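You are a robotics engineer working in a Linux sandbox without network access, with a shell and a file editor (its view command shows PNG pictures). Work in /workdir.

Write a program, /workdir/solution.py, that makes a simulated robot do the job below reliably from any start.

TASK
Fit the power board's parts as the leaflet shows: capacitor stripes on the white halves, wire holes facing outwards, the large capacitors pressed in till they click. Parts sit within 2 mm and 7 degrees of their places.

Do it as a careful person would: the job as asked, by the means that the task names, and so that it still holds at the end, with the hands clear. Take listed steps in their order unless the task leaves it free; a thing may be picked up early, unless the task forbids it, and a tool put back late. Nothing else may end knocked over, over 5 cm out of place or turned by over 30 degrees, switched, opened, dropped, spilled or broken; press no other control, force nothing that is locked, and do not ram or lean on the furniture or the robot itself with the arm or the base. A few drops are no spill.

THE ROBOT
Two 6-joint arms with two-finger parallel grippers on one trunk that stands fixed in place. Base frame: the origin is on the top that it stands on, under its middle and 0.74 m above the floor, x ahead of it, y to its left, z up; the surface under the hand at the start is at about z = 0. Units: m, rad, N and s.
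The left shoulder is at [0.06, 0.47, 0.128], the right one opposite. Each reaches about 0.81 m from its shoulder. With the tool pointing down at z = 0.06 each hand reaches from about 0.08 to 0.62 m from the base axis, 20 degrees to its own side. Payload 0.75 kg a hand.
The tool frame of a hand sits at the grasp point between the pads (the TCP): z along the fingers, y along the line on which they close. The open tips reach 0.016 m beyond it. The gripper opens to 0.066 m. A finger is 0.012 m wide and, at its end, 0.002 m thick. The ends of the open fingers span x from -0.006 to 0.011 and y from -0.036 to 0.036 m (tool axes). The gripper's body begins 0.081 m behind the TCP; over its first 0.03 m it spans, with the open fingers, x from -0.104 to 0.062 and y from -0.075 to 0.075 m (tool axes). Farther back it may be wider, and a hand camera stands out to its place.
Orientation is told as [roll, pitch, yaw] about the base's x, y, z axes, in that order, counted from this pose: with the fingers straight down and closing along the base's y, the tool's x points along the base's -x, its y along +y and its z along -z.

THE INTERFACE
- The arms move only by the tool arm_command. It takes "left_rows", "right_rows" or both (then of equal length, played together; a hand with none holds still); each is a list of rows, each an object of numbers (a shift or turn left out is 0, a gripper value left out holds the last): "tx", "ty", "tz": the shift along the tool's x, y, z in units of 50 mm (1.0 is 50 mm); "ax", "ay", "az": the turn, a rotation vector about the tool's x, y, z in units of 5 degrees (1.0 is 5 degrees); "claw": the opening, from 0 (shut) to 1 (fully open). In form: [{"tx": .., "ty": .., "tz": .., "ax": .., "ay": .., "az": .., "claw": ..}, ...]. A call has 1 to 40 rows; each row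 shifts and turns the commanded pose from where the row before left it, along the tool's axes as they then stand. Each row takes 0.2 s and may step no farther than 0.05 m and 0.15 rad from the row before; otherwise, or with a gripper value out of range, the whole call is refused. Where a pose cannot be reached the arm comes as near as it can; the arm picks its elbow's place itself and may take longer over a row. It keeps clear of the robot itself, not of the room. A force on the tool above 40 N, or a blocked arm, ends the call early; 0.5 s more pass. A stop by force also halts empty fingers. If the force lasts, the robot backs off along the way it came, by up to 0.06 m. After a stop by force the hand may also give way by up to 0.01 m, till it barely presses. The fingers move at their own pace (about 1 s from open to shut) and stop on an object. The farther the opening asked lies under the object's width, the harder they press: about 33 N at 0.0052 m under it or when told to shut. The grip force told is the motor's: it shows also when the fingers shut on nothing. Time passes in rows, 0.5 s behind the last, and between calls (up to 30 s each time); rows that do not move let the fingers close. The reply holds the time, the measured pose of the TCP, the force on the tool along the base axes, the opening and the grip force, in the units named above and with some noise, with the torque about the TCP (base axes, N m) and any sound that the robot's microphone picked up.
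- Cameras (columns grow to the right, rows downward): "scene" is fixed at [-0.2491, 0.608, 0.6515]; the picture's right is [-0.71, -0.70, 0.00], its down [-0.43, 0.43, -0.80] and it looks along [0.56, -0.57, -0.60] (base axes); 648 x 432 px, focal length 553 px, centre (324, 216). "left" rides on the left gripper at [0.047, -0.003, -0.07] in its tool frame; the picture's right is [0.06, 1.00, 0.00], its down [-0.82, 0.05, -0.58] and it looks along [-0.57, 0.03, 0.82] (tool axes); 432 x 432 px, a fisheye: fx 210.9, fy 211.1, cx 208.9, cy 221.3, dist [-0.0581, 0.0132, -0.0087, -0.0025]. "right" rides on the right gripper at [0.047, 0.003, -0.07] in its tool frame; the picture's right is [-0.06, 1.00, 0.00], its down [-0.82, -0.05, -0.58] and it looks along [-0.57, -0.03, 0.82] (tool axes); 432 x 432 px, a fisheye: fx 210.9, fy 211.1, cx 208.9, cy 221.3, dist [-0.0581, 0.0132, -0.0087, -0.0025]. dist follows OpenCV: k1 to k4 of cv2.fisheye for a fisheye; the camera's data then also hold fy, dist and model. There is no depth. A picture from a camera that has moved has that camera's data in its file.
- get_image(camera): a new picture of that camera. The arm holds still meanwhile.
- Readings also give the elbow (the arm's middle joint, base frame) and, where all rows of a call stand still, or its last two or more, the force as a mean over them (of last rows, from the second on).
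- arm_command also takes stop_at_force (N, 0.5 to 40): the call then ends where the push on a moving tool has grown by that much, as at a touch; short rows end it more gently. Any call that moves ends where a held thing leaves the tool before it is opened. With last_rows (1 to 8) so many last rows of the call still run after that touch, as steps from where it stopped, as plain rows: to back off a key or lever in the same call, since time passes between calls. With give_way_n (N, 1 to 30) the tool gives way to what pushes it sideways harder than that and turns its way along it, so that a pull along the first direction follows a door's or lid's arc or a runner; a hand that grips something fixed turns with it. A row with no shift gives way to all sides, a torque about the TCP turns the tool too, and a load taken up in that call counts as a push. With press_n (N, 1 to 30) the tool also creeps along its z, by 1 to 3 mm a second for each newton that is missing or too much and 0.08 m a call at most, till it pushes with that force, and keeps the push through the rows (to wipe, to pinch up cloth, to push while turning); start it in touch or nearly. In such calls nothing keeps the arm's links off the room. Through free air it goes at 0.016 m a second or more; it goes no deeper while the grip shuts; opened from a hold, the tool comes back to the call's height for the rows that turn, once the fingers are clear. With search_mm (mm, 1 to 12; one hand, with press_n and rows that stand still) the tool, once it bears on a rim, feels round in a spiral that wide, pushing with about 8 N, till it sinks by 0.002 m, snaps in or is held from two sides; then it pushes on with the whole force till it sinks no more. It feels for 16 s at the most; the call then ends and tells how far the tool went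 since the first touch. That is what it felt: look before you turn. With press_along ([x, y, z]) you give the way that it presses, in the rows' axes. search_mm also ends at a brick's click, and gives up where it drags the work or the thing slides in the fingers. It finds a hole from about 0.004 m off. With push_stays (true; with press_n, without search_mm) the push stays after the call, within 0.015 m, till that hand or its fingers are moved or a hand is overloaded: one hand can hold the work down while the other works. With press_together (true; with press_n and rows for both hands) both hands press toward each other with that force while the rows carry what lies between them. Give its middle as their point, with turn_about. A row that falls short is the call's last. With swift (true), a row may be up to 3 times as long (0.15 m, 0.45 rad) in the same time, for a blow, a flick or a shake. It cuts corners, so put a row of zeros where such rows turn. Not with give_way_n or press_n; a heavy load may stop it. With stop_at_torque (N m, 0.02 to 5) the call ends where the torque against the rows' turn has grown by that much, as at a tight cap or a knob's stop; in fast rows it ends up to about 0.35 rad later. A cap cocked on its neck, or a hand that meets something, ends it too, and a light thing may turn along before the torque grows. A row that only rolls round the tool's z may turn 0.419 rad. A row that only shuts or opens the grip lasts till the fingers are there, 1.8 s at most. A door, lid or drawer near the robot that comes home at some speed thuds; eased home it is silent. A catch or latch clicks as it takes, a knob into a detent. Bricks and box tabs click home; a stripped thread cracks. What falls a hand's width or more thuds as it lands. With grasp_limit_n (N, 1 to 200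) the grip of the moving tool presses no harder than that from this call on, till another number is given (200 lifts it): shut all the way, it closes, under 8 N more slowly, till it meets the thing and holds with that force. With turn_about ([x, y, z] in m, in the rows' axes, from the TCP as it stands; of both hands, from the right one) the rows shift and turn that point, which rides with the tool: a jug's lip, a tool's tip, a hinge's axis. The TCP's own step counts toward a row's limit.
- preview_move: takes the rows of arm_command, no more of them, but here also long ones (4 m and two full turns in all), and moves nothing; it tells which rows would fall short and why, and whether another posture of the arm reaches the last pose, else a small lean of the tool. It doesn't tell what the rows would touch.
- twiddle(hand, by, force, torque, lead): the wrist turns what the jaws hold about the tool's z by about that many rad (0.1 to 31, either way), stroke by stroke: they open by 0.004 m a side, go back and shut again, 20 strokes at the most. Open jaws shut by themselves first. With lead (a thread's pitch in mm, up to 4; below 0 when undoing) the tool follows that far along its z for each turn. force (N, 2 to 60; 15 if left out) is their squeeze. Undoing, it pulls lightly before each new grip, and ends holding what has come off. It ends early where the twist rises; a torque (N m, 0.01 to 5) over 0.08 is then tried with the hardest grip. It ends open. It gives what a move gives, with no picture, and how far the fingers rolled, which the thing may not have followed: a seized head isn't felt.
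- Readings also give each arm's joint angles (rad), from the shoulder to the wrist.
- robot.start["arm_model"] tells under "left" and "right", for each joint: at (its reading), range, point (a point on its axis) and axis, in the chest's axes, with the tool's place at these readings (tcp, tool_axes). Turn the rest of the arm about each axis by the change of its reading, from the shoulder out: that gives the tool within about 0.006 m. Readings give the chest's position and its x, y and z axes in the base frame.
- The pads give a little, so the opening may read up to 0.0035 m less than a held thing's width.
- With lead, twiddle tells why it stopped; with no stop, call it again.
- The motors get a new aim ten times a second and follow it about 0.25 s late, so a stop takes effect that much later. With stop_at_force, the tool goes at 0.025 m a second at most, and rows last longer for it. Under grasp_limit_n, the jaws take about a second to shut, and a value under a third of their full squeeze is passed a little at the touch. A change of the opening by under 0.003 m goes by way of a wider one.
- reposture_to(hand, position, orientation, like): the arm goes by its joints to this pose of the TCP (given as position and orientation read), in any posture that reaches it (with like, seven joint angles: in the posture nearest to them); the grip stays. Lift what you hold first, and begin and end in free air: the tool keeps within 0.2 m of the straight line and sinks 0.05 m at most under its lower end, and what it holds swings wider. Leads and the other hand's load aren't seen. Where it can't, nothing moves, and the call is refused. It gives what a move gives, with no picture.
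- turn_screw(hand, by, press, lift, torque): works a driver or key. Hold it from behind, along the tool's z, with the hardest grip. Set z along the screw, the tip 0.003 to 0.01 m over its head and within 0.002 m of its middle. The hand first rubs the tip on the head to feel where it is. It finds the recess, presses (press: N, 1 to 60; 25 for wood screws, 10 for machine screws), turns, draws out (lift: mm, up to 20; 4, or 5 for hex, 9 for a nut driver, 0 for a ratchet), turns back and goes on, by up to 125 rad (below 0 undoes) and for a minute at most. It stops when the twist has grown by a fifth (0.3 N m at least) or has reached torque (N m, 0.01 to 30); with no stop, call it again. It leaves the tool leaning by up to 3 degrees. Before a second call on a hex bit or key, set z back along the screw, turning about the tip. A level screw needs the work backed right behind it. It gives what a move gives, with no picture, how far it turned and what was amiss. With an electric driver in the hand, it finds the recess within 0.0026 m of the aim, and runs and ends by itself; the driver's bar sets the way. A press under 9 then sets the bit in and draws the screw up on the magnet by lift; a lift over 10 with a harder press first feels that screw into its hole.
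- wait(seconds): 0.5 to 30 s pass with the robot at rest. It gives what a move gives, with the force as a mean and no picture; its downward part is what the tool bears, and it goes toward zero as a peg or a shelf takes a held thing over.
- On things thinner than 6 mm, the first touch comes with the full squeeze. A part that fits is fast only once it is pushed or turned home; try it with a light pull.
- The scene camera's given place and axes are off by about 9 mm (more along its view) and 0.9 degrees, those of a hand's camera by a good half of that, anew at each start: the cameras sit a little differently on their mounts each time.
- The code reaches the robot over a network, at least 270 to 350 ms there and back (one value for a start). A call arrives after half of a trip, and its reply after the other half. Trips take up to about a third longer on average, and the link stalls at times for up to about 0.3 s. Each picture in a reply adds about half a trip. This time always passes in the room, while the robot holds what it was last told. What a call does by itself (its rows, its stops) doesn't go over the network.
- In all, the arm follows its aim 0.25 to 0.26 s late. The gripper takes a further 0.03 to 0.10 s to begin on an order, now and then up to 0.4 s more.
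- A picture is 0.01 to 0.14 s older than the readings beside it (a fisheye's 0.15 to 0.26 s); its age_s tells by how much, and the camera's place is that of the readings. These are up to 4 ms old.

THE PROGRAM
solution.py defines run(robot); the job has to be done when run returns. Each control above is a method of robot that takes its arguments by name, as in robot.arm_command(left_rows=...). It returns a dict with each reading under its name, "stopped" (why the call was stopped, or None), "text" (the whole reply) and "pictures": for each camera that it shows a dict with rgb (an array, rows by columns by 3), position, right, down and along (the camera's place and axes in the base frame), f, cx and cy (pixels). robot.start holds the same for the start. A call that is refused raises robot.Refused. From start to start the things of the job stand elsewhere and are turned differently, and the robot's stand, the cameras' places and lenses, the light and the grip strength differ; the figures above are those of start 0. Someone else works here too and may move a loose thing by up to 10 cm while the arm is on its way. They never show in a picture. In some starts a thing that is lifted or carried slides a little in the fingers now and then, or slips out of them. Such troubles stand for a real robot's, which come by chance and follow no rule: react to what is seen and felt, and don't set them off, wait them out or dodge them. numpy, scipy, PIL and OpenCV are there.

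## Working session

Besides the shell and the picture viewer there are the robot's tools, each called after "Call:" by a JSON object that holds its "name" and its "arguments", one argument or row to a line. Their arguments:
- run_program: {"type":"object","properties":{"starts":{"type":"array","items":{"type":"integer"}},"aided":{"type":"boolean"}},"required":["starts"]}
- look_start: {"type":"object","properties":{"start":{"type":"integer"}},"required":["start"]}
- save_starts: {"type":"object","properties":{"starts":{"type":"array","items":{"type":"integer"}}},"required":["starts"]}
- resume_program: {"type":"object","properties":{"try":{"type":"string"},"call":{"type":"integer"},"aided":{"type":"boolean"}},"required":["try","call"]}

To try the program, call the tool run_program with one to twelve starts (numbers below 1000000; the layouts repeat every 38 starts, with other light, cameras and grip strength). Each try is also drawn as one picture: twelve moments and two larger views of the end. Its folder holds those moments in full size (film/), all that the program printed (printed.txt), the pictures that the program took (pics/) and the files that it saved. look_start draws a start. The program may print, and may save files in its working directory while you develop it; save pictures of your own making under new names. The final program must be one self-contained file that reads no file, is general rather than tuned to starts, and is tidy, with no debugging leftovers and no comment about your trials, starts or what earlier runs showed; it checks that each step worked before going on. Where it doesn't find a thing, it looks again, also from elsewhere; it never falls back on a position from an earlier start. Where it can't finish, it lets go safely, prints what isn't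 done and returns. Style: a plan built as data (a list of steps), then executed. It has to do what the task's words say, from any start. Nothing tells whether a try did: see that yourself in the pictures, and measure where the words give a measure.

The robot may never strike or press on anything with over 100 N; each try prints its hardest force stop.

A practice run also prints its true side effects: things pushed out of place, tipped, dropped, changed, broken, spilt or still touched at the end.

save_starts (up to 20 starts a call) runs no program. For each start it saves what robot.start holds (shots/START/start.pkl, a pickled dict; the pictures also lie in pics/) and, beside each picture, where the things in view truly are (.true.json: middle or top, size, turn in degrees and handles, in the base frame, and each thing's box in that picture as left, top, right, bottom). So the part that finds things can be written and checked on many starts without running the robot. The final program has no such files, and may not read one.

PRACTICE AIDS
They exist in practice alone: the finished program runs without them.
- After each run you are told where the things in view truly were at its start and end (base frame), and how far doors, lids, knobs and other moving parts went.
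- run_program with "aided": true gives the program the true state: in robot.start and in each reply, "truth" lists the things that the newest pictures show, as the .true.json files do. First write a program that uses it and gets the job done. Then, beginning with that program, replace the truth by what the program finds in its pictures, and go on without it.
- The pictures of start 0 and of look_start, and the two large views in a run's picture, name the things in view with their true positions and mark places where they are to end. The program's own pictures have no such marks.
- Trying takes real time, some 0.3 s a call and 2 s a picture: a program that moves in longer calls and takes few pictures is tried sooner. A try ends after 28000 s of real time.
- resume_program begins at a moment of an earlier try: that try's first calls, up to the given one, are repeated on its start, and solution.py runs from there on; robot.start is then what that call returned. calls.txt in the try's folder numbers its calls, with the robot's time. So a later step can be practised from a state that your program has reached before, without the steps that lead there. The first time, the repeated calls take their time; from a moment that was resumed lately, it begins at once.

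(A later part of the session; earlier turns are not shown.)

```bash
cd /workdir; cat src/45_models.py src/47_fit.py
```

```text
# ---------------------------------------------------------------- what the parts look like

PIN_LENGTH = 6.0
PIN_DEPTH = PIN_LENGTH * MM
AXES = np.eye(3)
ROUND = np.array([rz(a) for a in np.arange(24) * 15 * DEG])
CUBE = np.array([R for R in (AXES[list(order)] * signs for order in itertools.permutations(range(3))
                             for signs in itertools.product((1, -1), repeat=3)) if np.linalg.det(R) > 0])
FOLD, CONTOUR, MARK, PIN = range(4)

# Each colour beside the table's grey: mean and scatter of log brightness, log red/green and
# log blue/green, and how much it tells when it is found.
COLOURS = {
    "yellow": ((0.0, 0.14, -0.8), (0.6, 0.12, 0.35), 1.0),
    "sky": ((-0.25, -0.42, 0.22), (0.55, 0.22, 0.12), 1.0),
    "blue": ((-0.45, -0.35, 0.42), (0.55, 0.24, 0.2), 1.0),
    "purple": ((-0.45, 0.38, 0.68), (0.55, 0.25, 0.35), 1.0),
    "copper": ((-0.9, 0.58, -0.55), (0.65, 0.28, 0.33), 1.0),
    "black": ((-1.6, 0.04, 0.0), (0.72, 0.2, 0.14), 0.7),
    "cream": ((0.3, 0.035, -0.075), (0.6, 0.07, 0.06), 0.3),
    "label": ((0.4, 0.02, -0.01), (0.35, 0.1, 0.1), 0.3),
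    "pale": ((0.1, 0.02, -0.02), (0.45, 0.12, 0.12), 0.4),
    "silver": ((-0.1, 0.0, 0.0), (0.5, 0.1, 0.1), 0.4),
    "bright": ((0.55, 0.03, -0.06), (0.26, 0.08, 0.08), 0.0),
    "pink": ((0.15, 0.23, 0.0), (0.5, 0.075, 0.07), 0.0),
    "steel blue": ((0.05, -0.14, 0.12), (0.5, 0.055, 0.06), 0.0),
    "socket": ((-0.4, -0.03, 0.02), (1.1, 0.17, 0.11), 1.0),
}


def spread_over(low, high, spacing):
    """The middles of about equal pieces of a span."""
    count = max(1, round((high - low) / spacing))
    return low + (np.arange(count) + 0.5) * (high - low) / count


class Model:
    """A thing's edges and coloured surfaces, put together in mm from boxes, drums, marks and pins."""

    def __init__(self, spacing=3.0):
        self.spacing = spacing
        self.boxes, self.drums, self.lines, self.spots = [], [], [], []

    def line(self, points, directions, lengths, normals, sort):
        """Adds edge points between faces with these two normals."""
        rows = np.zeros((len(points), 14))
        rows[:, :3], rows[:, 3:6], rows[:, 6:9], rows[:, 9:12] = points, directions, *normals
        rows[:, 12], rows[:, 13] = lengths, sort
        self.lines.append(rows)

    def edge(self, start, end, normals, sort=MARK):
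        start, end = np.array(start, float), np.array(end, float)
        length = np.linalg.norm(end - start)
        shares = spread_over(0, length, self.spacing / (1 + (sort == PIN))) / length
        self.line(start + shares[:, None] * (end - start), unit(end - start), length / len(shares), normals, sort)

    def circle(self, radius, z, rises, x=0.0):
        """Adds a round edge between two faces whose normals rise by these angles (degrees)."""
        angles = spread_over(0, 2 * np.pi, min(self.spacing / radius, 0.8))
        out = np.c_[np.cos(angles), np.sin(angles), 0 * angles]
        normals = [out * np.cos(rise * DEG) + UP * np.sin(rise * DEG) for rise in rises]
        self.line(out * radius + (x, 0, z), np.cross(UP, out), 2 * np.pi * radius / len(out), normals,
                  MARK if rises[0] == rises[1] else FOLD)

    def surface(self, points, normals, area, colour):
        self.spots += [[*p, *n, area / len(points), colour] for p, n in zip(*np.broadcast_arrays(points, normals))]

    def paint(self, covered, colour):
        for spot in self.spots:
            if covered(np.array(spot[:3]), np.array(spot[3:6])):
                spot[7] = colour

    def box(self, x, y, z, colour):
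        spans = np.array([x, y, z], float)
        self.boxes.append(spans)
        for a, b, c in ((0, 1, 2), (1, 2, 0), (2, 0, 1)):
            for i, j in itertools.product((0, 1), repeat=2):
                corner = AXES[a] * spans[a, i] + AXES[b] * spans[b, j]
                self.edge(*(corner + AXES[c] * end for end in spans[c]), (AXES[a] * (2 * i - 1), AXES[b] * (2 * j - 1)), FOLD)
            grid = [AXES[b] * u + AXES[c] * v for u in spread_over(*spans[b], self.spacing)
                    for v in spread_over(*spans[c], self.spacing)]
            for i in (0, 1):
                area = np.ptp(spans[b]) * np.ptp(spans[c])
                self.surface(np.array(grid) + AXES[a] * spans[a, i], AXES[a] * (2 * i - 1), area, colour)
        return self

    def drum(self, radius, z, colour, bevel=0.0):
        self.drums.append((radius, *z))
        out = ROUND[:, :, 0]
        for height in spread_over(*z, self.spacing):
            self.surface(out * radius + UP * height, out, 2 * np.pi * radius * np.ptp(z) / len(spread_over(*z, self.spacing)), colour)
        for height, facing in zip(z, (-1, 1)):
            self.circle(radius - bevel, height, (90 * facing, 45 * facing * bool(bevel)))
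            if bevel:
                self.circle(radius, height - bevel * facing, (45 * facing, 0))
            self.surface(UP[None] * height, UP * facing, np.pi * 1.5 ** 2, colour)
            for r in spread_over(1.5, radius, self.spacing):
                self.surface(out[::1 if r > 5 else 3] * r + UP * height, UP * facing, 2 * np.pi * r * self.spacing, colour)
        return self

    def patch(self, x, y, z, facing, colour):
        """A rectangular mark on a face: one of the three spans is a single number."""
        spans = np.array([np.broadcast_to(span, 2) for span in (x, y, z)], float)
        a = np.argmin(np.ptp(spans, axis=1))
        b, c, normal = (a + 1) % 3, (a + 2) % 3, AXES[a] * facing
        corners = [AXES[a] * spans[a, 0] + AXES[b] * spans[b, i] + AXES[c] * spans[c, j]
                   for i, j in ((0, 0), (1, 0), (1, 1), (0, 1))]
        for start, end in zip(corners, corners[1:] + corners[:1]):
            self.edge(start, end, (normal, normal))
        self.paint(lambda p, n: n @ normal > 0.9 and np.all((p > spans[:, 0] - 0.6) & (p < spans[:, 1] + 0.6)), None)
        grid = [AXES[a] * spans[a, 0] + AXES[b] * u + AXES[c] * v
                for u in spread_over(*spans[b], self.spacing) for v in spread_over(*spans[c], self.spacing)]
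        self.surface(np.array(grid), normal, np.ptp(spans[b]) * np.ptp(spans[c]), colour)
        return self

    def dot(self, radius, z, colour, x=0.0):
        """A round mark on a top face."""
        self.circle(radius, z, (90, 90), x)
        self.paint(lambda p, n: n[2] > 0.9 and np.linalg.norm(p - (x, 0, z)) < radius + 0.4, colour)
        return self

    def stripe(self, radii, z, bevel, degrees, colour):
        """A stripe up a drum's +x side and over its shoulder."""
        for out in (rz(sign * degrees * DEG)[:, 0] for sign in (-1, 1)):
            self.edge(*(out * radii[1] + UP * height for height in (z[0], z[1] - bevel)), (out, out))
            self.edge(*(out * radius + UP * z[1] for radius in (radii[0], radii[1] - bevel)), (UP, UP))
        self.paint(lambda p, n: p[2] > z[0] and p[0] > np.cos(degrees * DEG) * np.hypot(p[0], p[1]), colour)
        return self

    def pins(self, places):
        for x, y in places:
            self.edge((x, y, -0.5), (x, y, 0.5 - PIN_LENGTH), (0 * UP, 0 * UP), PIN)
        return self

    @cached_property
    def edges(self):
        """Points, directions, the two faces' normals, lengths and sorts, without buried points."""
        rows = np.vstack(self.lines)
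        rows = rows[~self.covered(rows[:, :3] + 0.6 * (rows[:, 6:9] + rows[:, 9:12]), 0 * UP)].astype(np.float32)
        return rows[:, :3], rows[:, 3:6], rows[:, 6:9], rows[:, 9:12], rows[:, 12], rows[:, 13].astype(int)

    @cached_property
    def faces(self):
        """The surfaces' points, normals, areas and colour numbers, without buried points."""
        rows = np.array([spot[:7] + [list(COLOURS).index(spot[7])] for spot in self.spots if spot[7]], np.float32)
        rows = rows[~self.covered(rows[:, :3] + 0.6 * rows[:, 3:6], 0 * UP)]
        return rows[:, :3], rows[:, 3:6], rows[:, 6], rows[:, 7].astype(int)

    def covered(self, points, ways):
        """Whether the ways that start at these points pass through the thing."""
        ways = np.where(abs(ways) < 1e-6, np.float32(1e-6), ways)
        hit = False
        for spans in self.boxes:
            near, far = ((spans[:, i].astype(np.float32) + inset - points) / ways for i, inset in ((0, 0.3), (1, -0.3)))
            low, high = np.minimum(near, far), np.maximum(near, far)
            enter = np.maximum(np.maximum(low[..., 0], low[..., 1]), np.maximum(low[..., 2], 0))
            hit = hit | (enter < np.minimum(np.minimum(high[..., 0], high[..., 1]), np.minimum(high[..., 2], 1)))
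        (x, y, z), (u, v, w) = np.moveaxis(points, -1, 0), np.moveaxis(ways, -1, 0)
        for radius, bottom, top in self.drums:
            speed = u * u + v * v
            nearest = -(x * u + y * v) / speed
            half = np.sqrt(np.maximum(nearest ** 2 - (x * x + y * y - (radius - 0.3) ** 2) / speed, 0))
            near, far = (bottom + 0.3 - z) / w, (top - 0.3 - z) / w
            enter = np.maximum(np.maximum(nearest - half, np.minimum(near, far)), 0)
            hit = hit | (enter < np.minimum(np.minimum(nearest + half, np.maximum(near, far)), 1))
        return hit

    def outline(self, eyes):
        """The edges as seen from these eyes (mm): points, directions, lengths, sorts, and which are in sight."""
        points, directions, first, second, lengths, sorts = self.edges
        grazing = np.linalg.norm(eyes, axis=1)[:, None] * np.where(sorts == MARK, 0.22, 0.06)
        first, second = (eyes @ n.T > (points * n).sum(1) + grazing for n in (first, second))
        points, directions, lengths = [np.broadcast_to(points, (len(eyes), *points.shape))], [directions], [lengths]
        facing, sorts = [first | second | (sorts == PIN)], [sorts + (first != second)]
        for radius, bottom, top in self.drums:
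            heights = spread_over(bottom, top, self.spacing)
            half = np.arccos(np.minimum(radius / np.maximum(np.hypot(eyes[:, 0], eyes[:, 1]), 1e-6), 1))
            angles = np.repeat(np.arctan2(eyes[:, 1], eyes[:, 0])[:, None] + half[:, None] * [-1, 1], len(heights), 1)
            ring = np.broadcast_arrays(radius * np.cos(angles), radius * np.sin(angles), np.tile(heights, 2))
            points.append(np.stack(ring, -1).astype(np.float32))
            directions.append(np.tile(UP, (2 * len(heights), 1)))
            lengths.append(np.full(2 * len(heights), (top - bottom) / len(heights)))
            facing.append(np.broadcast_to(half[:, None] > 0, angles.shape))
            sorts.append(np.full(angles.shape, CONTOUR))
        points = np.concatenate(points, 1)
        seen = np.concatenate(facing, 1) & ~self.covered(points, eyes[:, None] - points)
        return points, np.concatenate(directions), np.concatenate(lengths), np.concatenate(sorts, 1), seen


def capacitor(radius, height, colour):
    bevel, lid = 0.076 * radius, 0.682 * radius
    model = Model().drum(radius, (0, height), colour, bevel).stripe((lid, radius), (3.5, height), bevel, 29, "pale")
    return model.dot(lid, height, "silver")


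def terminal():
    model = Model(2.5).box((-11.4, 11.4), (-5.8, 5.8), (0, 16.8), "sky")
    for x in (-7.62, 0, 7.62):
        model.dot(2.5, 16.8, None, x).patch((x - 2.1, x + 2.1), -5.8, (3.3, 9.7), -1, "socket")
    return model


def heat_sink():
    model = Model(4).box((-17, 17), (-1.6, 1.6), (0, 37.6), "black").box((-8, 8), (-6.3, -1.6), (2.4, 22.4), "black")
    for x in (-16.8, -13.5, -10.2, 10.2, 13.5, 16.8):
        model.box((x - 0.6, x + 0.6), (-6.3, 6.3), (0, 37.6), "black")
    for rows in model.lines:
        between_fins = (abs(rows[:, 0]) > 9) & (abs(rows[:, 0]) < 17.3)
        rows[between_fins, 12] *= 0.3
    return model.patch((-2.2, 2.2), -6.3, (14.3, 18.7), -1, "silver")


def transformer():
    model = Model(4).box((-20.1, 20.1), (-17.1, 17.1), (0, 21.8), "blue").box((-13.4, 13.4), (-15, 15), (21.8, 27.9), "blue")
    return model.patch((-10.9, 10.9), (-12.4, 12.4), 27.9, 1, "label").patch((-19.3, -15), (-13.4, 13.4), 21.8, 1, "yellow")


MODELS = {
    "film capacitor": Model().box((-13, 13), (-5.3, 5.3), (0, 18.9), "yellow"),
    "buzzer": Model(2.5).drum(8.8, (0, 13.7), "black").dot(1.5, 13.7, "silver"),
    "screw terminal": terminal(),
    "choke": Model().drum(9.9, (0, 3), "black").drum(9.2, (3, 19), "copper").drum(9.9, (19, 21.9), "black"),
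    "small capacitor": capacitor(7.9, 24.7, "purple"),
    "power relay": Model().box((-6.4, 6.4), (-14.5, 14.5), (0, 24.8), "cream").patch((-5.1, 5.1), (9, 12.6), 24.8, 1, "black"),
    "transformer": transformer(),
    "heat sink": heat_sink(),
    "large capacitor": capacitor(12.4, 39.7, "black"),
}


# ---------------------------------------------------------------- fitting models to pictures

DIRECTIONS = 8
TELLING = np.array([telling for _, _, telling in COLOURS.values()])


def tints(rgb, grey):
    """Log brightness, log red/green and log blue/green beside the table's grey."""
    red, green, blue = np.moveaxis(np.log((rgb + np.float32(10)) / (grey + 10).astype(np.float32)), -1, 0)
    return np.stack([(red + green + blue) / 3, red - green, blue - green], -1)


def likeness(tint, colour, lenience=1):
    """How well each pixel matches a colour, from 0 to 1."""
    mean, scatter = np.array(COLOURS[colour][:2], np.float32)
    away = (((tint - mean) / (scatter * lenience)) ** 2).sum(-1)
    return 1 / (1 + away * away * away / 20)


def turns(vectors):
    """The rotation matrices of many rotation vectors."""
    angle = np.maximum(np.linalg.norm(vectors, axis=-1), 1e-9)[:, None, None]
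    K = np.cross(AXES, vectors[:, None]) / angle
    return AXES + np.sin(angle) * K + (1 - np.cos(angle)) * K @ K


def slopes(image):
    return cv2.Scharr(image, -1, 1, 0) / 32, cv2.Scharr(image, -1, 0, 1) / 32


def crests(strength, across, level, least, allowed=True):
    """Where a strength peaks across its line: x, y, the normal, and a weight from 0 to 1."""
    least = np.maximum(least * level, 2.2 * np.percentile(strength, 30))
    y, x = np.nonzero((strength > least) & allowed)
    normal = np.c_[np.cos(across[y, x]), np.sin(across[y, x])]
    places, peak = np.c_[x, y], strength[y, x]
    before, after = sample(strength, places - normal), sample(strength, places + normal)
    places = places + normal * ((before - after) / np.minimum(before - 2 * peak + after, -1e-9) / 2)[:, None]
    return np.c_[places, normal, peak ** 2 / (peak ** 2 + (1.5 * least[y, x]) ** 2)][(peak >= before) & (peak > after)]


def edges_and_lines(rgb):
    """A picture's edge points and the points of its thin lines, as crests tells them."""
    level = cv2.GaussianBlur(rgb.mean(-1), (0, 0), 2) + 30
    gx, gy = slopes(cv2.GaussianBlur(rgb, (0, 0), 0.9))
    xx, xy, yy = ((a * b).mean(-1) for a, b in ((gx, gx), (gx, gy), (gy, gy)))
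    edges = crests(np.sqrt((xx + yy + np.hypot(xx - yy, 2 * xy)) / 2), np.arctan2(2 * xy, xx - yy) / 2, level, 0.01)
    gx, gy = slopes(cv2.GaussianBlur(rgb.mean(-1), (0, 0), 1.1))
    (xx, xy), (_, yy) = slopes(gx), slopes(gy)
    bend = (abs(xx + yy) + np.hypot(xx - yy, 2 * xy)) / 2
    across = np.arctan2(2 * xy, xx - yy) / 2 + np.pi / 2 * (xx + yy < 0)
    return edges, crests(bend, across, level, 0.003, np.hypot(gx, gy) < 1.3 * bend)


class Glimpse:
    """The piece of a picture around one place, redrawn without the lens' bend, with its features and colours.

    All is told in one frame: that of the room, or that of a tool. The picture may have slid
    by about `slide`. If it is `swayed`, its camera shares an unknown shift with other glimpses.
    Colours need `lenience` where the hand shades them or the board tints them.
    """

    def __init__(self, view, centre, radius, slide, frame=np.eye(4), swayed=False, blockers=Solids(), lenience=1):
        camera = inverse(frame) @ view.pose
        self.eye, self.sway, self.slide = camera[:3, 3], swayed * frame[:3, :3].T, slide
        self.distance = np.linalg.norm(centre - self.eye)
        along = (centre - self.eye) / self.distance
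        right = unit(np.cross(camera[:3, 1], along))
        self.axes = np.stack([right, np.cross(along, right), along], 1)
        self.focal = 1.25 * view.focal[0]
        self.half = int(min(self.focal * radius / self.distance, 170))
        grid = np.arange(-self.half, self.half + 1) / self.focal
        rays = unit(np.stack(np.broadcast_arrays(grid, grid[:, None], 1.0), -1)) @ self.axes.T
        uv = view.pixels(self.eye + rays, camera).astype(np.float32)
        self.rgb = cv2.remap(view.rgb.astype(np.float32), uv, None, cv2.INTER_CUBIC).clip(0, 255)
        tint = tints(cv2.GaussianBlur(self.rgb, (0, 0), 0.8), view.grey)
        self.matches = np.stack([likeness(tint, colour, lenience) * (1 + telling) - 1
                                 for colour, telling in zip(COLOURS, TELLING.tolist())])
        coarse = rays[::3, ::3]
        blockers = (view.blockers + blockers).at(inverse(frame))
        depth = blockers.in_cone(self.eye, along, 1.5 * self.half / self.focal).first_hit(self.eye, coarse.reshape(-1, 3))
        depth = np.minimum(depth.reshape(coarse.shape[:2]), 9) * view.shows(uv[::3, ::3])
        depth[[0, -1]] = depth[:, [0, -1]] = 0
        self.depth = cv2.erode(depth, np.ones((2, 2)), anchor=(0, 0)) / MM
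        edges, lines = edges_and_lines(self.rgb)
        self.features = np.vstack([[[1e4, 1e4, 1, 0, 0]], edges, lines]).astype(np.float32)
        self.nearest = np.stack(self._lookups(edges, 1) + self._lookups(lines, 1 + len(edges)))

    def _lookups(self, features, first):
        """For each direction and pixel, the number of the nearest feature that runs about that way."""
        size, maps = 2 * self.half + 1, []
        x, y = np.rint(features[:, :2]).clip(0, size - 1).astype(int).T
        for angle in np.arange(DIRECTIONS) * np.pi / DIRECTIONS:
            chosen = np.nonzero(abs(features[:, 2:4] @ [np.cos(angle), np.sin(angle)]) > np.cos(27 * DEG))[0]
            numbers = np.zeros((size, size), np.int32)
            numbers[y[chosen], x[chosen]] = chosen + first
            labels = cv2.distanceTransformWithLabels((numbers == 0).astype(np.uint8), cv2.DIST_L2, 3,
                                                     labelType=cv2.DIST_LABEL_PIXEL)[1]
            maps.append(np.r_[0, numbers[numbers > 0]].astype(np.int32)[labels])
        return maps

    def closeness(self, reach):
        """For each direction and pixel, how near and strong a feature is, from 0 to 1."""
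        x, y, _, _, weight = self.features.T
        steps = np.arange(2 * self.half + 1, dtype=np.float32)
        squared = (x[self.nearest] - steps) ** 2 + (y[self.nearest] - steps[:, None]) ** 2
        return weight[self.nearest] / (1 + squared / reach ** 2) ** 2

    def project(self, X):
        """The pixels of points in the view's axes (mm), and whether nothing blocks them."""
        uv = X[..., :2] * (self.focal / np.maximum(X[..., 2:], 1)) + self.half
        cells = uv.clip(0, 2 * self.half).astype(int) // 3
        return uv, self.depth[cells[..., 1], cells[..., 0]] > np.sqrt((X * X).sum(-1)) - 1.5

    def edge_points(self, model, R, eyes):
        """The edge points in sight, for the model's turns into this view and the eye's places in the model's
        frame: the guess's number, the place, the pixel, the normal, the lookup, the length and the sort."""
        points, directions, lengths, sorts, seen = model.outline(eyes)
        X = (points - eyes[:, None]) @ R.transpose(0, 2, 1)
        uv, free = self.project(X)
        h, n = np.nonzero(seen & free)
        X, T, sorts = X[h, n], (directions.astype(np.float32) @ R.transpose(0, 2, 1))[h, n], sorts[h, n]
        run = T[:, :2] - X[:, :2] / X[:, 2:] * T[:, 2:]
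        short = np.hypot(run[:, 0], run[:, 1]) + 1e-6
        normal = np.c_[-run[:, 1], run[:, 0]] / short[:, None]
        sector = np.rint(np.arctan2(normal[:, 1], normal[:, 0]) * DIRECTIONS / np.pi).astype(int) % DIRECTIONS
        return h, X, uv[h, n], normal, sector + DIRECTIONS * (sorts == PIN), lengths[n] * short * self.focal / X[:, 2], sorts

    def pair(self, uv, normal, lookup):
        """Pairs edge points with features: the miss across the edge, the whole distance, and a weight."""
        x, y = np.rint(uv).astype(int).T
        feature = self.features[self.nearest[lookup, y, x]]
        way = feature[:, :2] - uv
        miss = (way * normal).sum(1)
        distance = np.maximum(abs(miss), np.hypot(way[:, 0], way[:, 1]) - 0.8)
        return miss, distance, feature[:, 4] * (normal * feature[:, 2:4]).sum(1) ** 8

    def surface_points(self, model, R, eyes):
        """The surface points in sight: the guess's number, the pixel, the colour and the area."""
        points, normals, areas, colours = model.faces
        facing = eyes @ normals.T - (points * normals).sum(1)
        h, n = np.nonzero(facing > 0)
        ways = eyes[h] - points[n]
        X = -np.einsum("pij,pj->pi", R[h], ways)
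        uv, free = self.project(X)
        free &= ~model.covered(points[n], ways)
        h, n = h[free], n[free]
        return h, uv[free], colours[n], areas[n] * facing[h, n] * self.focal ** 2 / X[free, 2] ** 3


class Fits:
    """Many guesses at one part's pose, which are drawn towards the edges in some glimpses.

    A guess has these unknowns: a turn and a shift, the cameras' common sway, and each picture's slide.
    """

    AREA_WORTH = 0.12
    PULL = np.array([0.5, 1.0, 1.0, 1.5])
    WORTH = np.array([0.8, 1.0, 1.5, 3.0])
    EXPECTED = np.array([0.25, 0.4, 0.35, 0.15])

    def __init__(self, kind, glimpses, R, centre, doubt, sway=2 * MM):
        """Doubt tells how far the turns about and the shifts along the frame's axes may be off."""
        self.kind, self.glimpses, self.R = kind, glimpses, np.array(R, float).reshape(-1, 3, 3)
        count = len(self.R)
        others = np.r_[[sway] * 3, np.repeat([glimpse.slide for glimpse in glimpses], 2)]
        self.firmness = np.c_[np.broadcast_to(doubt, (count, 6)), np.tile(others, (count, 1))] ** -2.0
        self.centre, self.strayed = np.broadcast_to(centre, (count, 3)).copy(), np.zeros_like(self.firmness)
        self.bonus, self.score, self.share = np.zeros((3, count))

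    def keep(self, index):
        for name in ("R", "centre", "firmness", "strayed", "bonus", "score", "share"):
            setattr(self, name, getattr(self, name)[index])
        return self

    def vary(self, changes):
        """Replaces each guess by copies of it that are turned in their own axes."""
        count = len(self.R)
        self.keep(np.repeat(np.arange(count), len(changes)))
        self.R = self.R @ np.tile(changes, (count, 1, 1))
        return self

    def shake(self, copies, angle, distance):
        """Replaces each guess by itself and by copies that are a little off, as far as the doubts allow.

        Swayed cameras go along with the shift in z, since they can't tell it from their own.
        """
        count = len(self.R)
        self.keep(np.repeat(np.arange(count), copies))
        spread = np.minimum(np.r_[[angle] * 3, np.ones(3) * distance], self.firmness[:, :6] ** -0.5)
        steps = np.random.default_rng(0).normal(size=spread.shape) * spread * (np.arange(count * copies) % copies > 0)[:, None]
        self.strayed[:, 9:] *= ~steps.any(1)[:, None]
        return self._move(np.c_[steps, steps[:, 5:] * self.glimpses[-1].sway[2], 0 * self.strayed[:, 9:]])

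    def _move(self, steps):
        self.R, self.centre, self.strayed = turns(steps[:, :3]) @ self.R, self.centre + steps[:, 3:6], self.strayed + steps
        return self

    def pose(self, i=0):
        return pose(self.R[i], self.centre[i] - self.R[i] @ self.kind.middle)

    def stance(self, number):
        """The guesses as one glimpse sees them: model, turns and the eye's places in the model's frame (mm)."""
        glimpse, slid = self.glimpses[number], self.strayed[:, 9 + 2 * number:11 + 2 * number]
        way = glimpse.eye + self.strayed[:, 6:9] @ glimpse.sway.T - slid @ glimpse.axes[:, :2].T - self.centre
        eyes = (np.einsum("hij,hi->hj", self.R, way) + self.kind.middle) / MM
        return self.kind.model, (glimpse.axes.T @ self.R).astype(np.float32), eyes.astype(np.float32)

    def scan(self, shifts, count):
        """Moves each guess by the one of these shifts that suits it best, and keeps that many guesses."""
        guesses = len(self.R)
        score = self.bonus[:, None] - ((self.strayed[:, None, 3:6] + shifts) ** 2 * self.firmness[:, None, 3:6]).sum(-1)
        for number, glimpse in enumerate(self.glimpses):
            slid = np.rint(shifts @ glimpse.axes[:, :2] * glimpse.focal / glimpse.distance).astype(int)
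            rim = abs(slid).max() + 1
            maps = np.concatenate([glimpse.closeness(4.0 * 0.14 / glimpse.distance), glimpse.matches])
            maps = np.pad(maps, ((0, 0), (rim, rim), (rim, rim)))
            steps = np.array([1, maps.shape[2]])
            h, _, uv, _, lookup, length, sort = glimpse.edge_points(*self.stance(number))
            g, spots, colour, area = glimpse.surface_points(*self.stance(number))
            score -= np.bincount(h, length * (self.WORTH * self.EXPECTED)[sort], guesses)[:, None]
            places = (np.rint(np.vstack([uv, spots])).astype(int) + rim) @ steps + np.r_[lookup, colour + 2 * DIRECTIONS] * maps[0].size
            worth = np.r_[length * self.WORTH[sort], area * self.AREA_WORTH].astype(np.float32)
            table = csr_array((worth, (np.r_[h, g], places)), (guesses, maps.size))
            score += np.stack([table @ np.roll(maps.ravel(), -step) for step in slid @ steps], 1)
        steps = np.zeros_like(self.strayed)
        steps[:, 3:6] = shifts[score.argmax(1)]
        return self._move(steps).keep(np.argsort(-score.max(1))[:count])

    def draw(self, *reaches):
        """One step for each reach: the distance in pixels up to which a feature pulls."""
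        count, size = self.strayed.shape
        damping = np.diag(np.r_[[0.25] * 3, [0.006] * (size - 3)] ** -2.0)
        for reach in reaches:
            A, b = self.firmness[:, :, None] * np.eye(size), -self.firmness * self.strayed
            for number, glimpse in enumerate(self.glimpses):
                model, R, eyes = self.stance(number)
                h, X, uv, normal, lookup, length, sort = glimpse.edge_points(model, R, eyes)
                miss, distance, weight = glimpse.pair(uv, normal, lookup)
                slope = np.c_[normal, -(normal * X[:, :2]).sum(1) / X[:, 2]] * (glimpse.focal / X[:, 2:] / MM)
                lever = X * MM - np.einsum("hij,hj->hi", R, self.kind.middle - eyes * MM)[h]
                push, twist = slope @ glimpse.axes.T, np.cross(lever, slope) @ glimpse.axes.T
                weight = weight * length * self.PULL[sort] / (1 + (distance / reach) ** 2) ** 2
                rows = np.zeros((count, np.bincount(h, minlength=1).max() + 1, 12))
                rows[h, np.arange(len(h)) - np.searchsorted(h, h)] = (
                    np.c_[twist, push, -push @ glimpse.sway, slope[:, :2], miss] * (np.sqrt(weight / 6) / max(reach / 2, 0.6))[:, None])
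                product, used = rows.transpose(0, 2, 1) @ rows, np.r_[:9, 9 + 2 * number:11 + 2 * number]
                A[:, used[:, None], used] += product[:, :11, :11]
                b[:, used] += product[:, :11, 11]
            self._move(np.linalg.solve(A + damping, b[..., None])[..., 0])
        return self

    def rank(self, reach, count):
        """Scores the guesses and keeps that many of the best, leaving out those that are alike."""
        score, most = self.bonus - (self.firmness * self.strayed ** 2).sum(1), 1e-6
        for number, glimpse in enumerate(self.glimpses):
            h, _, uv, normal, lookup, length, sort = glimpse.edge_points(*self.stance(number))
            _, distance, weight = glimpse.pair(uv, normal, lookup)
            found, length = weight * np.exp(-(distance / reach) ** 2), length * self.WORTH[sort]
            score = score + np.bincount(h, length * (found - self.EXPECTED[sort]), len(score))
            most = most + np.bincount(h, length * (1 - self.EXPECTED[sort]), len(score))
            h, uv, colour, area = glimpse.surface_points(*self.stance(number))
            x, y = np.rint(uv).astype(int).T
            score = score + self.AREA_WORTH * np.bincount(h, area * glimpse.matches[colour, y, x], len(score))
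            most = most + self.AREA_WORTH * np.bincount(h, area * TELLING[colour], len(score))
        self.score, self.share, kept = score, score / most, []
        for i in np.argsort(-score):
            turned, away = np.einsum("hij,ij->h", self.R[kept], self.R[i]), abs(self.centre[kept] - self.centre[i])
            if not ((turned > 2.98) & (away.max(1, initial=0) < 0.002)).any():
                kept.append(i)
            if len(kept) == count:
                break
        return self.keep(kept)
```

```bash
cd /workdir; cat src/50_survey.py src/60_cell.py src/62_bench.py
```

```text
# ---------------------------------------------------------------- finding things on the table

BLOCK_TOP = 0.012
HALF_TURNS = np.array([AXES, rz(np.pi), rx(np.pi), ry(np.pi)])
SPINS = np.array([flip @ spin for flip in HALF_TURNS[::2] for spin in ROUND])
FLAT = np.array([spin @ R for R in (AXES, rx(np.pi), *(r(a * DEG) for r in (rx, ry) for a in (90, -90))) for spin in ROUND])
ASLANT = np.array([heading @ ry(tilt * DEG) @ spin
                   for spin in ROUND[:12:2] for tilt in (20, 45, 70, 90) for heading in ROUND[::2]])
HOLDER = (box((-120, 120), (-72, 72), (-22, 0.5)) + box((-120, -98), (-72, 72), (0, 6)) + box((98, 120), (-72, 72), (0, 6)))
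STAND = prism(rectangle((0, 195), (-211, 211), 0), rectangle((128, 195), (-211, 211), 267))

# The colours by which the parts stand out from the table.
SIGNS = {
    ("yellow",): ["film capacitor"],
    ("sky",): ["screw terminal"],
    ("blue",): ["transformer"],
    ("purple",): ["small capacitor"],
    ("bright",): ["power relay"],
    ("black", "copper"): ["buzzer", "choke", "heat sink", "large capacitor"],
}


def alike(name):
    """The kinds that have the same colour as this one."""
    return next(names for names in SIGNS.values() if name in names)


def disc(radius, step, axes=(0, 1)):
    """Shifts that fill a disc in the plane of two axes."""
    steps = np.arange(-round(radius / step), round(radius / step) + 1) * step
    return np.array([(a, b) for a in steps for b in steps if np.hypot(a, b) < radius + step / 2]) @ AXES[list(axes)]


def fit_resting(kind, glimpses, centre, floors):
    """The likeliest pose of a part that lies, stands or leans near a point."""
    R = FLAT[np.r_[0, 24, 96:120]] if kind.round else FLAT
    upright = R[R[:, 2, 2] > 0.9]
    sunk = [floor for floor in floors if floor > 0]
    heights = [floor + kind.lowest(R) for floor in floors] + [np.full(len(upright), floor + kind.middle[2]) for floor in sunk]
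    R, heights = np.vstack([R] * len(floors) + [upright] * len(sunk)), np.concatenate(heights)
    flat = Fits(kind, glimpses, R, centre * [1, 1, 0] + heights[:, None] * UP, [0.02, 0.02, 0.5, 0.01, 0.01, 0.0007])
    flat.bonus = -40.0 * (R[:, 2, 2] < -0.9)
    flat.scan(disc(0.012, 0.002), 30).draw(3, 2).scan(disc(0.0045, 0.0015), 20).draw(2, 1.5).rank(1.5, 6)
    if kind.round:
        flat.vary(ROUND).draw(3, 2).rank(1.5, 10)
    flat.shake(4, 0.08, 0.0015).draw(2, 1.5, 1.2, 1).rank(1, 8)
    if flat.share[0] < -0.1:
        return flat
    R = ASLANT[:36] if kind.round else ASLANT
    aslant = Fits(kind, glimpses, R, centre * [1, 1, 0] + (min(floors) + kind.lowest(R))[:, None] * UP, [0.5] * 3 + [0.01, 0.01, 0.004])
    aslant.scan(disc(0.012, 0.002), 30).draw(5, 3, 2).scan(disc(0.0045, 0.0015), 20).draw(3, 2).rank(1.8, 3)
    aslant.vary(SPINS if kind.round else CUBE)
    aslant.bonus = -40.0 * (aslant.R[:, 2, 2] < -0.3)
    aslant.draw(3, 2).rank(1.5, 6).shake(5, 0.08, 0.002).draw(2.5, 1.5, 1.2, 1).rank(1, 8)
    return aslant if aslant.score[0] > 1.12 * abs(flat.score[0]) + 5 else flat


def fit_held(kind, glimpses, guess):
    """The likeliest pose of a part between the pads, in the tool's frame. It may have slid, or be the other way round."""
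    swings = np.array([ry(angle * DEG) @ guess[:3, :3] for angle in (0, -12, 12, -25, 25, -45, 45, 90)])
    fits = Fits(kind, glimpses, swings, moved(guess, kind.middle) * [1, 0, 1], [0.1, 0.2, 0.1, 0.005, 0.0007, 0.006])
    fits.vary(HALF_TURNS[::2] if kind.round else HALF_TURNS).shake(2, 0, 0)
    fits.strayed[:, 6:9] = np.random.default_rng(0).normal(size=(len(fits.R), 3)) * 0.0015
    fits.scan(disc(0.008, 0.002, (0, 2)), 24).draw(6, 4, 3, 2).rank(1.8, 2)
    for ways in (SPINS[::2], ROUND) if kind.round else (HALF_TURNS, HALF_TURNS[:2]):
        fits.vary(ways).draw(4, 3, 2).rank(1.5, 3).shake(14, 0.07, (0.001, 0.001, 0.0035)).draw(5, 3, 2, 1.5).rank(1.2, 2)
    return fits.shake(8, 0.04, (0.0005, 0.0005, 0.0015)).draw(3, 2, 1.5, 1.2, 1, 0.8).rank(1, 4)


class Mosaic:
    """The table from above, put together from pictures on a level plane."""

    STEP = 0.0025
    XS, YS = np.arange(-0.08, 0.7, STEP), np.arange(-0.68, 0.58, STEP)

    def __init__(self, views, height):
        self.points = np.stack(np.broadcast_arrays(self.XS[:, None], self.YS, height), -1)
        colours, weights = np.zeros(self.points.shape), np.zeros(self.points.shape[:2])
        for view in views:
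            near = np.linalg.norm(self.points - view.pose[:3, 3], axis=-1) < 0.42
            points = self.points[near]
            weight = view.worth(points)
            colours[near] += weight[:, None] * sample(view.rgb.astype(np.float32), view.pixels(points)) / view.grey
            weights[near] += weight
        self.seen = weights > 0.1
        colours = np.where(self.seen[..., None], colours / np.maximum(weights, 0.1)[..., None], 1)
        self.tint = tints(140 * colours, np.full(3, 140.0)).astype(np.float32)

    def blocks(self, colour):
        """The pose and half sizes (mm) of each big rectangle of a colour."""
        mask = cv2.morphologyEx((likeness(self.tint, colour) > 0.5).astype(np.uint8), cv2.MORPH_OPEN, np.ones((5, 5)))
        mask = cv2.morphologyEx(mask, cv2.MORPH_CLOSE, np.ones((3, 3)))
        for outline in cv2.findContours(mask, cv2.RETR_EXTERNAL, cv2.CHAIN_APPROX_SIMPLE)[0]:
            if cv2.contourArea(outline) * self.STEP ** 2 > 0.006:
                (x, y), sizes, angle = cv2.minAreaRect(np.ascontiguousarray(outline[..., ::-1]))
                middle = (self.XS[0] + x * self.STEP, self.YS[0] + y * self.STEP, 0)
                yield pose(rz(angle * DEG), middle), np.array(sizes) * self.STEP / MM / 2 + 1

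    def stands(self):
        """The poses of the leaflets' stands, found by the edges of their pale feet."""
        light = cv2.GaussianBlur(self.tint[..., 0], (0, 0), 1)
        pale = cv2.dilate(light * (abs(self.tint[..., 1]) < 0.12), np.ones((7, 7))) > 0.12
        dy, dx = (np.clip(g, -0.05, 0.05) * cv2.erode(self.seen.astype(np.float32), np.ones((5, 5))) * pale for g in slopes(light))
        yaws, scores = np.arange(-6, 6.1, 0.5) * DEG, []
        for yaw in yaws:
            front, sides = np.zeros((2, 181, 181), np.float32)
            corners = np.array([(0.12, -0.21, 0), (0, -0.21, 0), (0, 0.21, 0), (0.12, 0.21, 0)]) @ rz(yaw).T
            ends = np.rint(corners[:, 1::-1] / self.STEP + 90).astype(int).tolist()
            for kernel, i, value in ((sides, 0, 1), (front, 1, 1), (sides, 2, -1)):
                cv2.line(kernel, ends[i], ends[i + 1], value)
            scores.append(sum(cv2.filter2D(g, -1, k, borderType=cv2.BORDER_CONSTANT) for g, k in ((dx, front), (dy, sides))))
        scores = np.array(scores) * ((self.XS > 0.42) & (self.XS < 0.62))[:, None]
        while scores.max() > 2:
            k, i, j = np.unravel_index(scores.argmax(), scores.shape)
            yield pose(rz(yaws[k]), (self.XS[i], self.YS[j], 0))
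            scores[..., abs(self.YS - self.YS[j]) < 0.48] = 0

    def sign(self, colours):
        """How much each place looks like one of these colours. All that isn't pink amid pink counts as black."""
        signs = [likeness(self.tint, colour) for colour in colours]
        if "black" in colours:
            pink = cv2.GaussianBlur(likeness(self.tint, "pink"), (0, 0), 0.7)
            signs.append(cv2.morphologyEx(pink, cv2.MORPH_BLACKHAT, np.ones((15, 15))))
        return cv2.morphologyEx(np.max(signs, 0), cv2.MORPH_TOPHAT, np.ones((27, 27)))


def find_fixtures(views):
    """The parts' blocks, and the solid things on which no part of this job lies."""
    mosaic = Mosaic(views, BLOCK_TOP)
    blocks = together(box((-a, a), (-b, b), (0, 12)).at(M) for M, (a, b) in mosaic.blocks("pink"))
    foreign = together(STAND.at(M) for M in Mosaic(views, 0.003).stands())
    for M, (a, b) in mosaic.blocks("steel blue"):
        foreign += (box((-a, a), (-b, b), (0, 12)) + box((12 - a, a - 12), (12 - b, b - 12), (0, 42))).at(M)
    return blocks, foreign


def best_views(views, point, count):
    """Good pictures of a point that look from different sides."""
    worth = np.array([view.worth(point[None])[0] for view in views])
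    sights = unit(np.array([point - view.pose[:3, 3] for view in views]))
    chosen = []
    while len(chosen) < count and worth.max() > 0.5:
        chosen.append(views[worth.argmax()])
        worth = worth * np.minimum(np.arccos(np.minimum(sights @ sights[worth.argmax()], 1)) / 0.5, 1) ** 2
    return chosen


def identify(views, point, names, floors, blockers=Solids()):
    """The part near a point: the likeliest of these kinds, with the odds of each."""
    glimpses = [Glimpse(view, point, 0.046, MM, blockers=blockers, lenience=1 + (floors == [BOARD_TOP])) for view in views]
    options = [fit_resting(KINDS[name], glimpses, point, floors) for name in names]
    best = max(options, key=lambda fits: fits.score[0] * abs(fits.share[0]))
    part = Part(best.kind, best.pose())
    part.odds = {fits.kind.name: fits.share[0] * (1 if fits is best else 0.7) for fits in options}
    return part


def find_parts(views, names, floors_at):
    """All that may be a part of these kinds. floors_at tells the heights on which one may lie at a point."""
    mosaics, options, found = [Mosaic(views, height) for height in (0.013, 0.027)], [], []
    for colours, kinds in SIGNS.items():
        sign = cv2.GaussianBlur(np.max([mosaic.sign(colours) for mosaic in mosaics], 0), (0, 0), 2)
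        peaks = (sign == cv2.dilate(sign, np.ones((11, 11)))) & (sign > 0.4)
        kinds = [name for name in kinds if name in names]
        for point in filter(floors_at, mosaics[0].points[peaks]):
            chosen = best_views(views, point, 3)
            if kinds and chosen:
                options.append(identify(chosen, point, kinds, floors_at(point)))
    for part in sorted(options, key=lambda part: -part.certainty * np.sqrt(part.kind.radius)):
        if part.certainty > 0.05 and floors_at(part.centre) and part.solids().gap(together(p.solids() for p in found)) > -0.004:
            found.append(part)
    return found


# ---------------------------------------------------------------- the two arms in the room

def leaning(tilt, azimuth):
    """The turn that tips the upright by tilt towards an azimuth."""
    return rz(azimuth) @ ry(tilt) @ rz(-azimuth)


SIGHT = ry(-10 * DEG) @ UP
LOOKS = [(tilt, leaning(tilt * DEG, azimuth * DEG) @ pointing(yaw * DEG))
         for tilt in (0, 15, 30, 45) for azimuth in range(0, 360 if tilt else 1, 45) for yaw in range(0, 360, 45)]
UNSEEN = (prism(rectangle((430, 800), (-800, 300), 0), rectangle((625, 800), (-800, 300), 270))
          + box((-100, 900), (-500, 600), (0, 55)))


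class Cell:
    """Both arms, and what is known of the things around them."""

    def __init__(self, robot):
        self.robot = robot
        self.arms = [Arm(side, robot) for side in SIDE]
        self.fixtures, self.screens = UNSEEN + BEYOND, Solids()
        self.parts = []

    def other(self, arm):
        return self.arms[1 - self.arms.index(arm)]

    def held(self, *arms):
        """The part that one of these arms holds, or None."""
        return next((part for part in self.parts if part.holder in arms), None)

    def solids(self, holder=None, without=None):
        """The parts that an arm holds, or else those that no arm holds."""
        return together(part.solids() for part in self.parts if part.holder is holder and part is not without)

    def scenery(self, without=None):
        return TABLE + POST + self.fixtures + self.solids(None, without)

    def carried(self, arm, opening=0.0):
        return hand(max(opening, arm.opening)) + self.solids(arm)

    def body(self, arm):
        return together(arm.bodies(arm.at, self.carried(arm))) + arm.base

    def look(self, arm):
        """A picture from an arm's camera, with the robot and the fixtures known to block its sight."""
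        view, other = arm.look(), self.other(arm)
        view.block((fingers(arm.opening) + PALM[[0, 2, 3]]).at(arm.here()) + arm.bodies(arm.at, Solids())[1])
        view.block(together(other.bodies(other.at, hand(other.opening))) + arm.base + other.base + POST + self.screens)
        return view

    def go(self, arm, goal, opening=None, rest=0):
        """Takes an arm to a posture if there is a clear way, and tells whether there was."""
        obstacles = self.scenery() + self.body(self.other(arm))
        cramped = opening and clearance(arm, arm.at, self.carried(arm, opening), obstacles) < 0.003
        early = None if cramped else opening
        way = find_way(arm, goal, self.carried(arm, early or 0.0), obstacles)
        if way:
            arm.follow(way, early, rest)
            if arm.aim_guessed:
                arm.take_aim(arm.aim)
            if cramped:
                arm.grip(opening)
        return bool(way)

    def travel(self, arm, goal, opening=None, rest=0):
        """Takes an arm to a posture by a clear way. The other one makes room, unless it holds a part."""
        if goal is None:
            raise Trouble(f"the {arm.side} arm does not reach far enough")
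        other = self.other(arm)
        stays = self.held(other) or self.is_parked(other)
        room = clearance(arm, goal, self.carried(arm, opening or 0.0), self.body(other))
        if (stays or room > 0.05) and self.go(arm, goal, opening, rest):
            return
        self.park(arm if stays else other)
        if not self.go(arm, goal, opening, rest):
            raise Trouble(f"no clear way for the {arm.side} arm")

    @staticmethod
    def parking(arm):
        return arm.joints(pose(pointing(), (0.27, 0.37 * SIDE[arm.side], 0.2)))

    def is_parked(self, arm):
        return effort(arm.at, self.parking(arm)) < 0.2

    def park(self, arm):
        for mover in (arm, self.other(arm), arm):
            if not self.is_parked(arm) and not self.is_parked(mover):
                self.go(mover, self.parking(mover))
        if not self.is_parked(arm):
            raise Trouble(f"no clear way back for the {arm.side} arm")

    def viewpoints(self, arm, target, distance, shun=()):
        """Free postures that show a point to an arm's camera from above, but unlike the shunned views."""
        options, before = [], [unit(target - view.pose[:3, 3]) for view in shun]
        for tilt, R in LOOKS:
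            sight = R @ SIGHT
            q = arm.reach(pose(R, target - sight * distance - R @ arm.mount[:3, 3]))
            if q is not None:
                alike = sum(max(0.0, 45 - np.arccos(min(sight @ d, 1.0)) / DEG) for d in before)
                options.append((effort(arm.at, q) + 3 * np.arccos(-sight[2]) ** 2 + 0.02 * tilt + 0.15 * alike, q))
        scenery, carried = self.scenery(), self.carried(arm, FULL_OPENING)
        for _, q in sorted(options, key=lambda option: option[0]):
            if clearance(arm, q, carried, scenery) > 0.012:
                yield q

    def look_at(self, arm, target, distance, shun=()):
        """A picture of a point from about that far, taken with the fingers wide open, or None."""
        for farther in (1, 1.3):
            for q in self.viewpoints(arm, np.array(target), distance * farther, shun):
                self.travel(arm, q, FULL_OPENING, rest=2)
                return self.look(arm)
        return None

    def nearest_arm(self, point):
        return min(self.arms, key=lambda arm: np.linalg.norm(arm.shoulder - point))


# ---------------------------------------------------------------- looking round

# Yaw, pitch and roll (degrees), distance and aim beside the board's middle (m), for the right arm.
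CALIBRATION_POSES = [(150, 20, 0, 0.09, 0, -0.04), (110, -10, 15, 0.11, 0, 0.02), (70, 25, -20, 0.1, -0.02, -0.04),
                     (30, -15, 20, 0.09, 0.02, 0), (0, 10, 0, 0.13, 0, -0.03), (20, 30, 10, 0.08, 0, -0.05),
                     (-80, 0, 35, 0.1, 0, -0.03)]
# Points that spread over each arm's half of the table, for the left arm.
SURVEY_POINTS = [(0.34, 0.08), (0.48, 0.08), (0.48, 0.24), (0.48, 0.4), (0.34, 0.42), (0.34, 0.24),
                 (0.2, 0.36), (0.2, 0.22), (0.06, 0.24), (0.12, 0.08)]
WORK_AREA = box((-50, 680), (-440, 565), (-10, 100))
SURE = 0.25


def speck(point):
    return box((0, 1), (0, 1), (7, 8)).at(shift(*point[:2]))


class Bench(Cell):
    """Finds the board, the fixtures and the parts."""

    def __init__(self, robot):
        super().__init__(robot)
        self.calibration, self.pattern, self.board_in_doubt = None, None, False
        self.blocks, self.foreign = Solids(), Solids()

    @property
    def board(self):
        return self.calibration.board

    def move_board(self, board):
        """Notes a new pose of the board, with its holder and the parts in it."""
        for part in self.parts:
            if part.fitted:
                part.pose = board @ inverse(self.board) @ part.pose
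        self.calibration.board = board
        self.screens = HOLDER.at(board) + self.blocks + self.foreign
        self.fixtures = self.screens + BEYOND

    def track_board(self, view):
        """Makes sure from a hand's picture that the board is where it was, and follows small shifts."""
        held = self.solids(view.arm).at(view.arm.here())
        board, agreed = self.pattern.refine(view, self.board, self.solids() + held)
        if agreed < 0.52:
            self.board_in_doubt = True
            raise Trouble("the board does not show where it was")
        self.move_board(board)

    def find_board(self):
        """Looks for the board anew, from above and from changing sides."""
        arm, views = next(arm for arm in self.arms[::-1] if not self.held(arm)), []
        for _ in range(4):
            before = self.board
            view = self.look_at(arm, before[:3, 3], 0.21, views)
            if view:
                views.append(view)
                board, agreed = self.pattern.search(view, before, self.solids())
                if agreed > 0.4:
                    self.move_board(board)
                    if agreed > 0.52 and apart(before, board)[0] < 0.01:
                        self.board_in_doubt = False
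                        return
        raise Trouble("the board was not found again")

    def board_aims(self):
        """Points at which to look for the board, the likeliest first."""
        if self.calibration:
            return [self.board[:3, 3]] * 4
        guesses = board_guesses(View(self.robot.get_image(camera="scene")["pictures"]["scene"]))
        return [M[:3, 3] for M in guesses[:1]] + [(x, y, BOARD_TOP) for x in (0.25, 0.36) for y in (0, 0.12, -0.12)]

    def sight_board(self, arm):
        """Takes pictures till one shows the board's holes."""
        aims, shun = self.board_aims(), []
        for _ in range(10):
            view = self.look_at(arm, aims[0], 0.19, shun) if aims else None
            guesses = board_guesses(view) if view else []
            for guess in guesses:
                calibration = self.calibration or Calibration(self.arms, guess)
                if calibration.add(view, 0.06 if self.calibration else 0.02):
                    self.calibration = calibration
                    return
            aims, shun = [M[:3, 3] for M in guesses[:1]] + aims[1:], shun[-1:] + [view] * bool(view)
        raise Trouble(f"the {arm.side} camera did not find the board")

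    def calibration_postures(self, arm):
        """Postures that show the board from many sides. The tool leans where the board is far."""
        for yaw, pitch, roll, distance, dx, dy in CALIBRATION_POSES:
            for lean in (0, 8, 16, 24):
                R = rx(arm.sign * lean * DEG) @ pointing(arm.sign * yaw * DEG, pitch * DEG, arm.sign * roll * DEG)
                point = self.board[:3, 3] + (dx, arm.sign * dy, 0) - R @ ry(-27 * DEG) @ UP * distance
                q = arm.reach(pose(R, np.maximum(point, (-1, -1, 0.085))))
                if q is not None and clearance(arm, q, self.carried(arm), self.scenery()) > -0.006:
                    yield q
                    break

    def calibrate(self):
        """Learns the board's pose and the arms' errors from views of the board."""
        for arm in self.arms:
            self.park(arm)
        for arm in self.arms:
            self.sight_board(arm)
            count = 1
            for q in self.calibration_postures(arm):
                self.travel(arm, q, rest=3)
                count += self.calibration.add(self.look(arm), 0.03 if count < 2 else 0.014)
            self.park(arm)
            if count < 3:
                raise Trouble(f"the {arm.side} camera saw too little of the board")
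        self.pattern = BoardPattern(self.calibration.views(), self.board)

    def floors_at(self, point):
        """The heights on which a part may lie at a point: none where it can't be one of this job's."""
        here = speck(point)
        mounts = column(62, (0, 90)) + together(
            (column(122, (-128, 0)) + box((-250, 0), (-118, 118), (-128, 0))).at(shift(*arm.shoulder)) for arm in self.arms)
        if WORK_AREA.gap(here) > 0 or (self.foreign + mounts).gap(here) < -0.002:
            return []
        rooms = {BLOCK_TOP: self.blocks.gap(here), BOARD_TOP: HOLDER.at(self.board).gap(here)}
        beneath = [height for height, room in rooms.items() if room < 0.012]
        reach = abs(moved(inverse(self.board), point)[:2]) - (0.1, 0.05)
        return beneath if reach.max() < 0 else [0.0] + beneath

    def pictures_of(self, points, distance):
        views = [self.look_at(self.nearest_arm((x, y, 0)), (x, y, 0), distance) for x, y in points]
        return [view for view in views if view]

    def survey(self):
        """Looks over the whole table for the fixtures and the loose parts."""
        views = []
        for arm in self.arms:
            views += self.pictures_of([(x, y * SIDE[arm.side]) for x, y in SURVEY_POINTS], 0.24)
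            self.park(arm)
        if not self.blocks.corners.size:
            self.blocks, self.foreign = find_fixtures(views)
            self.move_board(self.board)
            for view in views:
                view.block(self.screens)
        holder = HOLDER.at(self.board)
        self.renew(views, list(KINDS), lambda point: holder.gap(speck(point)) > -0.002)

    def search(self, name, point):
        """Looks round a point for the parts that look like one kind."""
        steps = np.array([(0, 0), (0.08, 0), (0, 0.08), (-0.08, 0), (0, -0.08)])
        views = self.pictures_of(np.clip(point[:2] + steps, (0.05, -0.4), (0.55, 0.5)), 0.2)
        self.renew(views, alike(name), lambda other: np.linalg.norm((other - point)[:2]) < 0.18)

    def renew(self, views, names, covered):
        """Replaces the loose parts of these kinds in a region by those that the pictures show."""
        self.parts = [part for part in self.parts if not (part.loose and part.kind.name in names and covered(part.centre))]
        known, holder = self.solids(), HOLDER.at(self.board)
        for part in find_parts(views, names, lambda point: covered(point) and known.gap(speck(point)) > 0 and self.floors_at(point)):
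            on_board = holder.gap(speck(part.centre)) < -0.002
            if part.solids().gap(known) > -0.004 and (part.certainty > SURE or not on_board):
                self.parts.append(part)

    def examine(self, part):
        """Takes a close look at what may be a part, and notes what is there instead of it."""
        self.parts.remove(part)
        neighbours, point = self.solids(), part.centre
        self.parts.append(part)
        views = []
        for _ in range(2):
            views += filter(None, [self.look_at(self.nearest_arm(point), point, 0.14, views)])
        self.parts.remove(part)
        if views:
            found = identify(views, point, alike(part.kind.name), self.floors_at(point) or [0.0], neighbours)
            if found.certainty > SURE:
                found.odds = {found.kind.name: found.certainty}
                self.parts.append(found)
                return found
        return None

    def locate(self, name, wanted):
        """A loose part of a kind of which so many are left: one on the board, else the leftmost. It looks ever wider."""
        def precedence(part):
            return self.floors_at(part.centre) == [BOARD_TOP], part.centre[1]

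        lost = []
        for widen in (lambda: [self.search(name, point) for point in lost], self.survey, None):
            while hopes := sorted((part for part in self.parts if part.loose and part.odds.get(name, 0) > 0.05),
                                  key=lambda part: -part.odds[name]):
                part = max([part for part in hopes[:wanted] if part.odds[name] > SURE] or hopes[:1], key=precedence)
                found = self.examine(part)
                if found and found.kind.name == name:
                    return found
                if not found and part.certainty > SURE:
                    lost.append(part.centre)
            if widen:
                widen()
        raise Trouble(f"no {name} was found")
```

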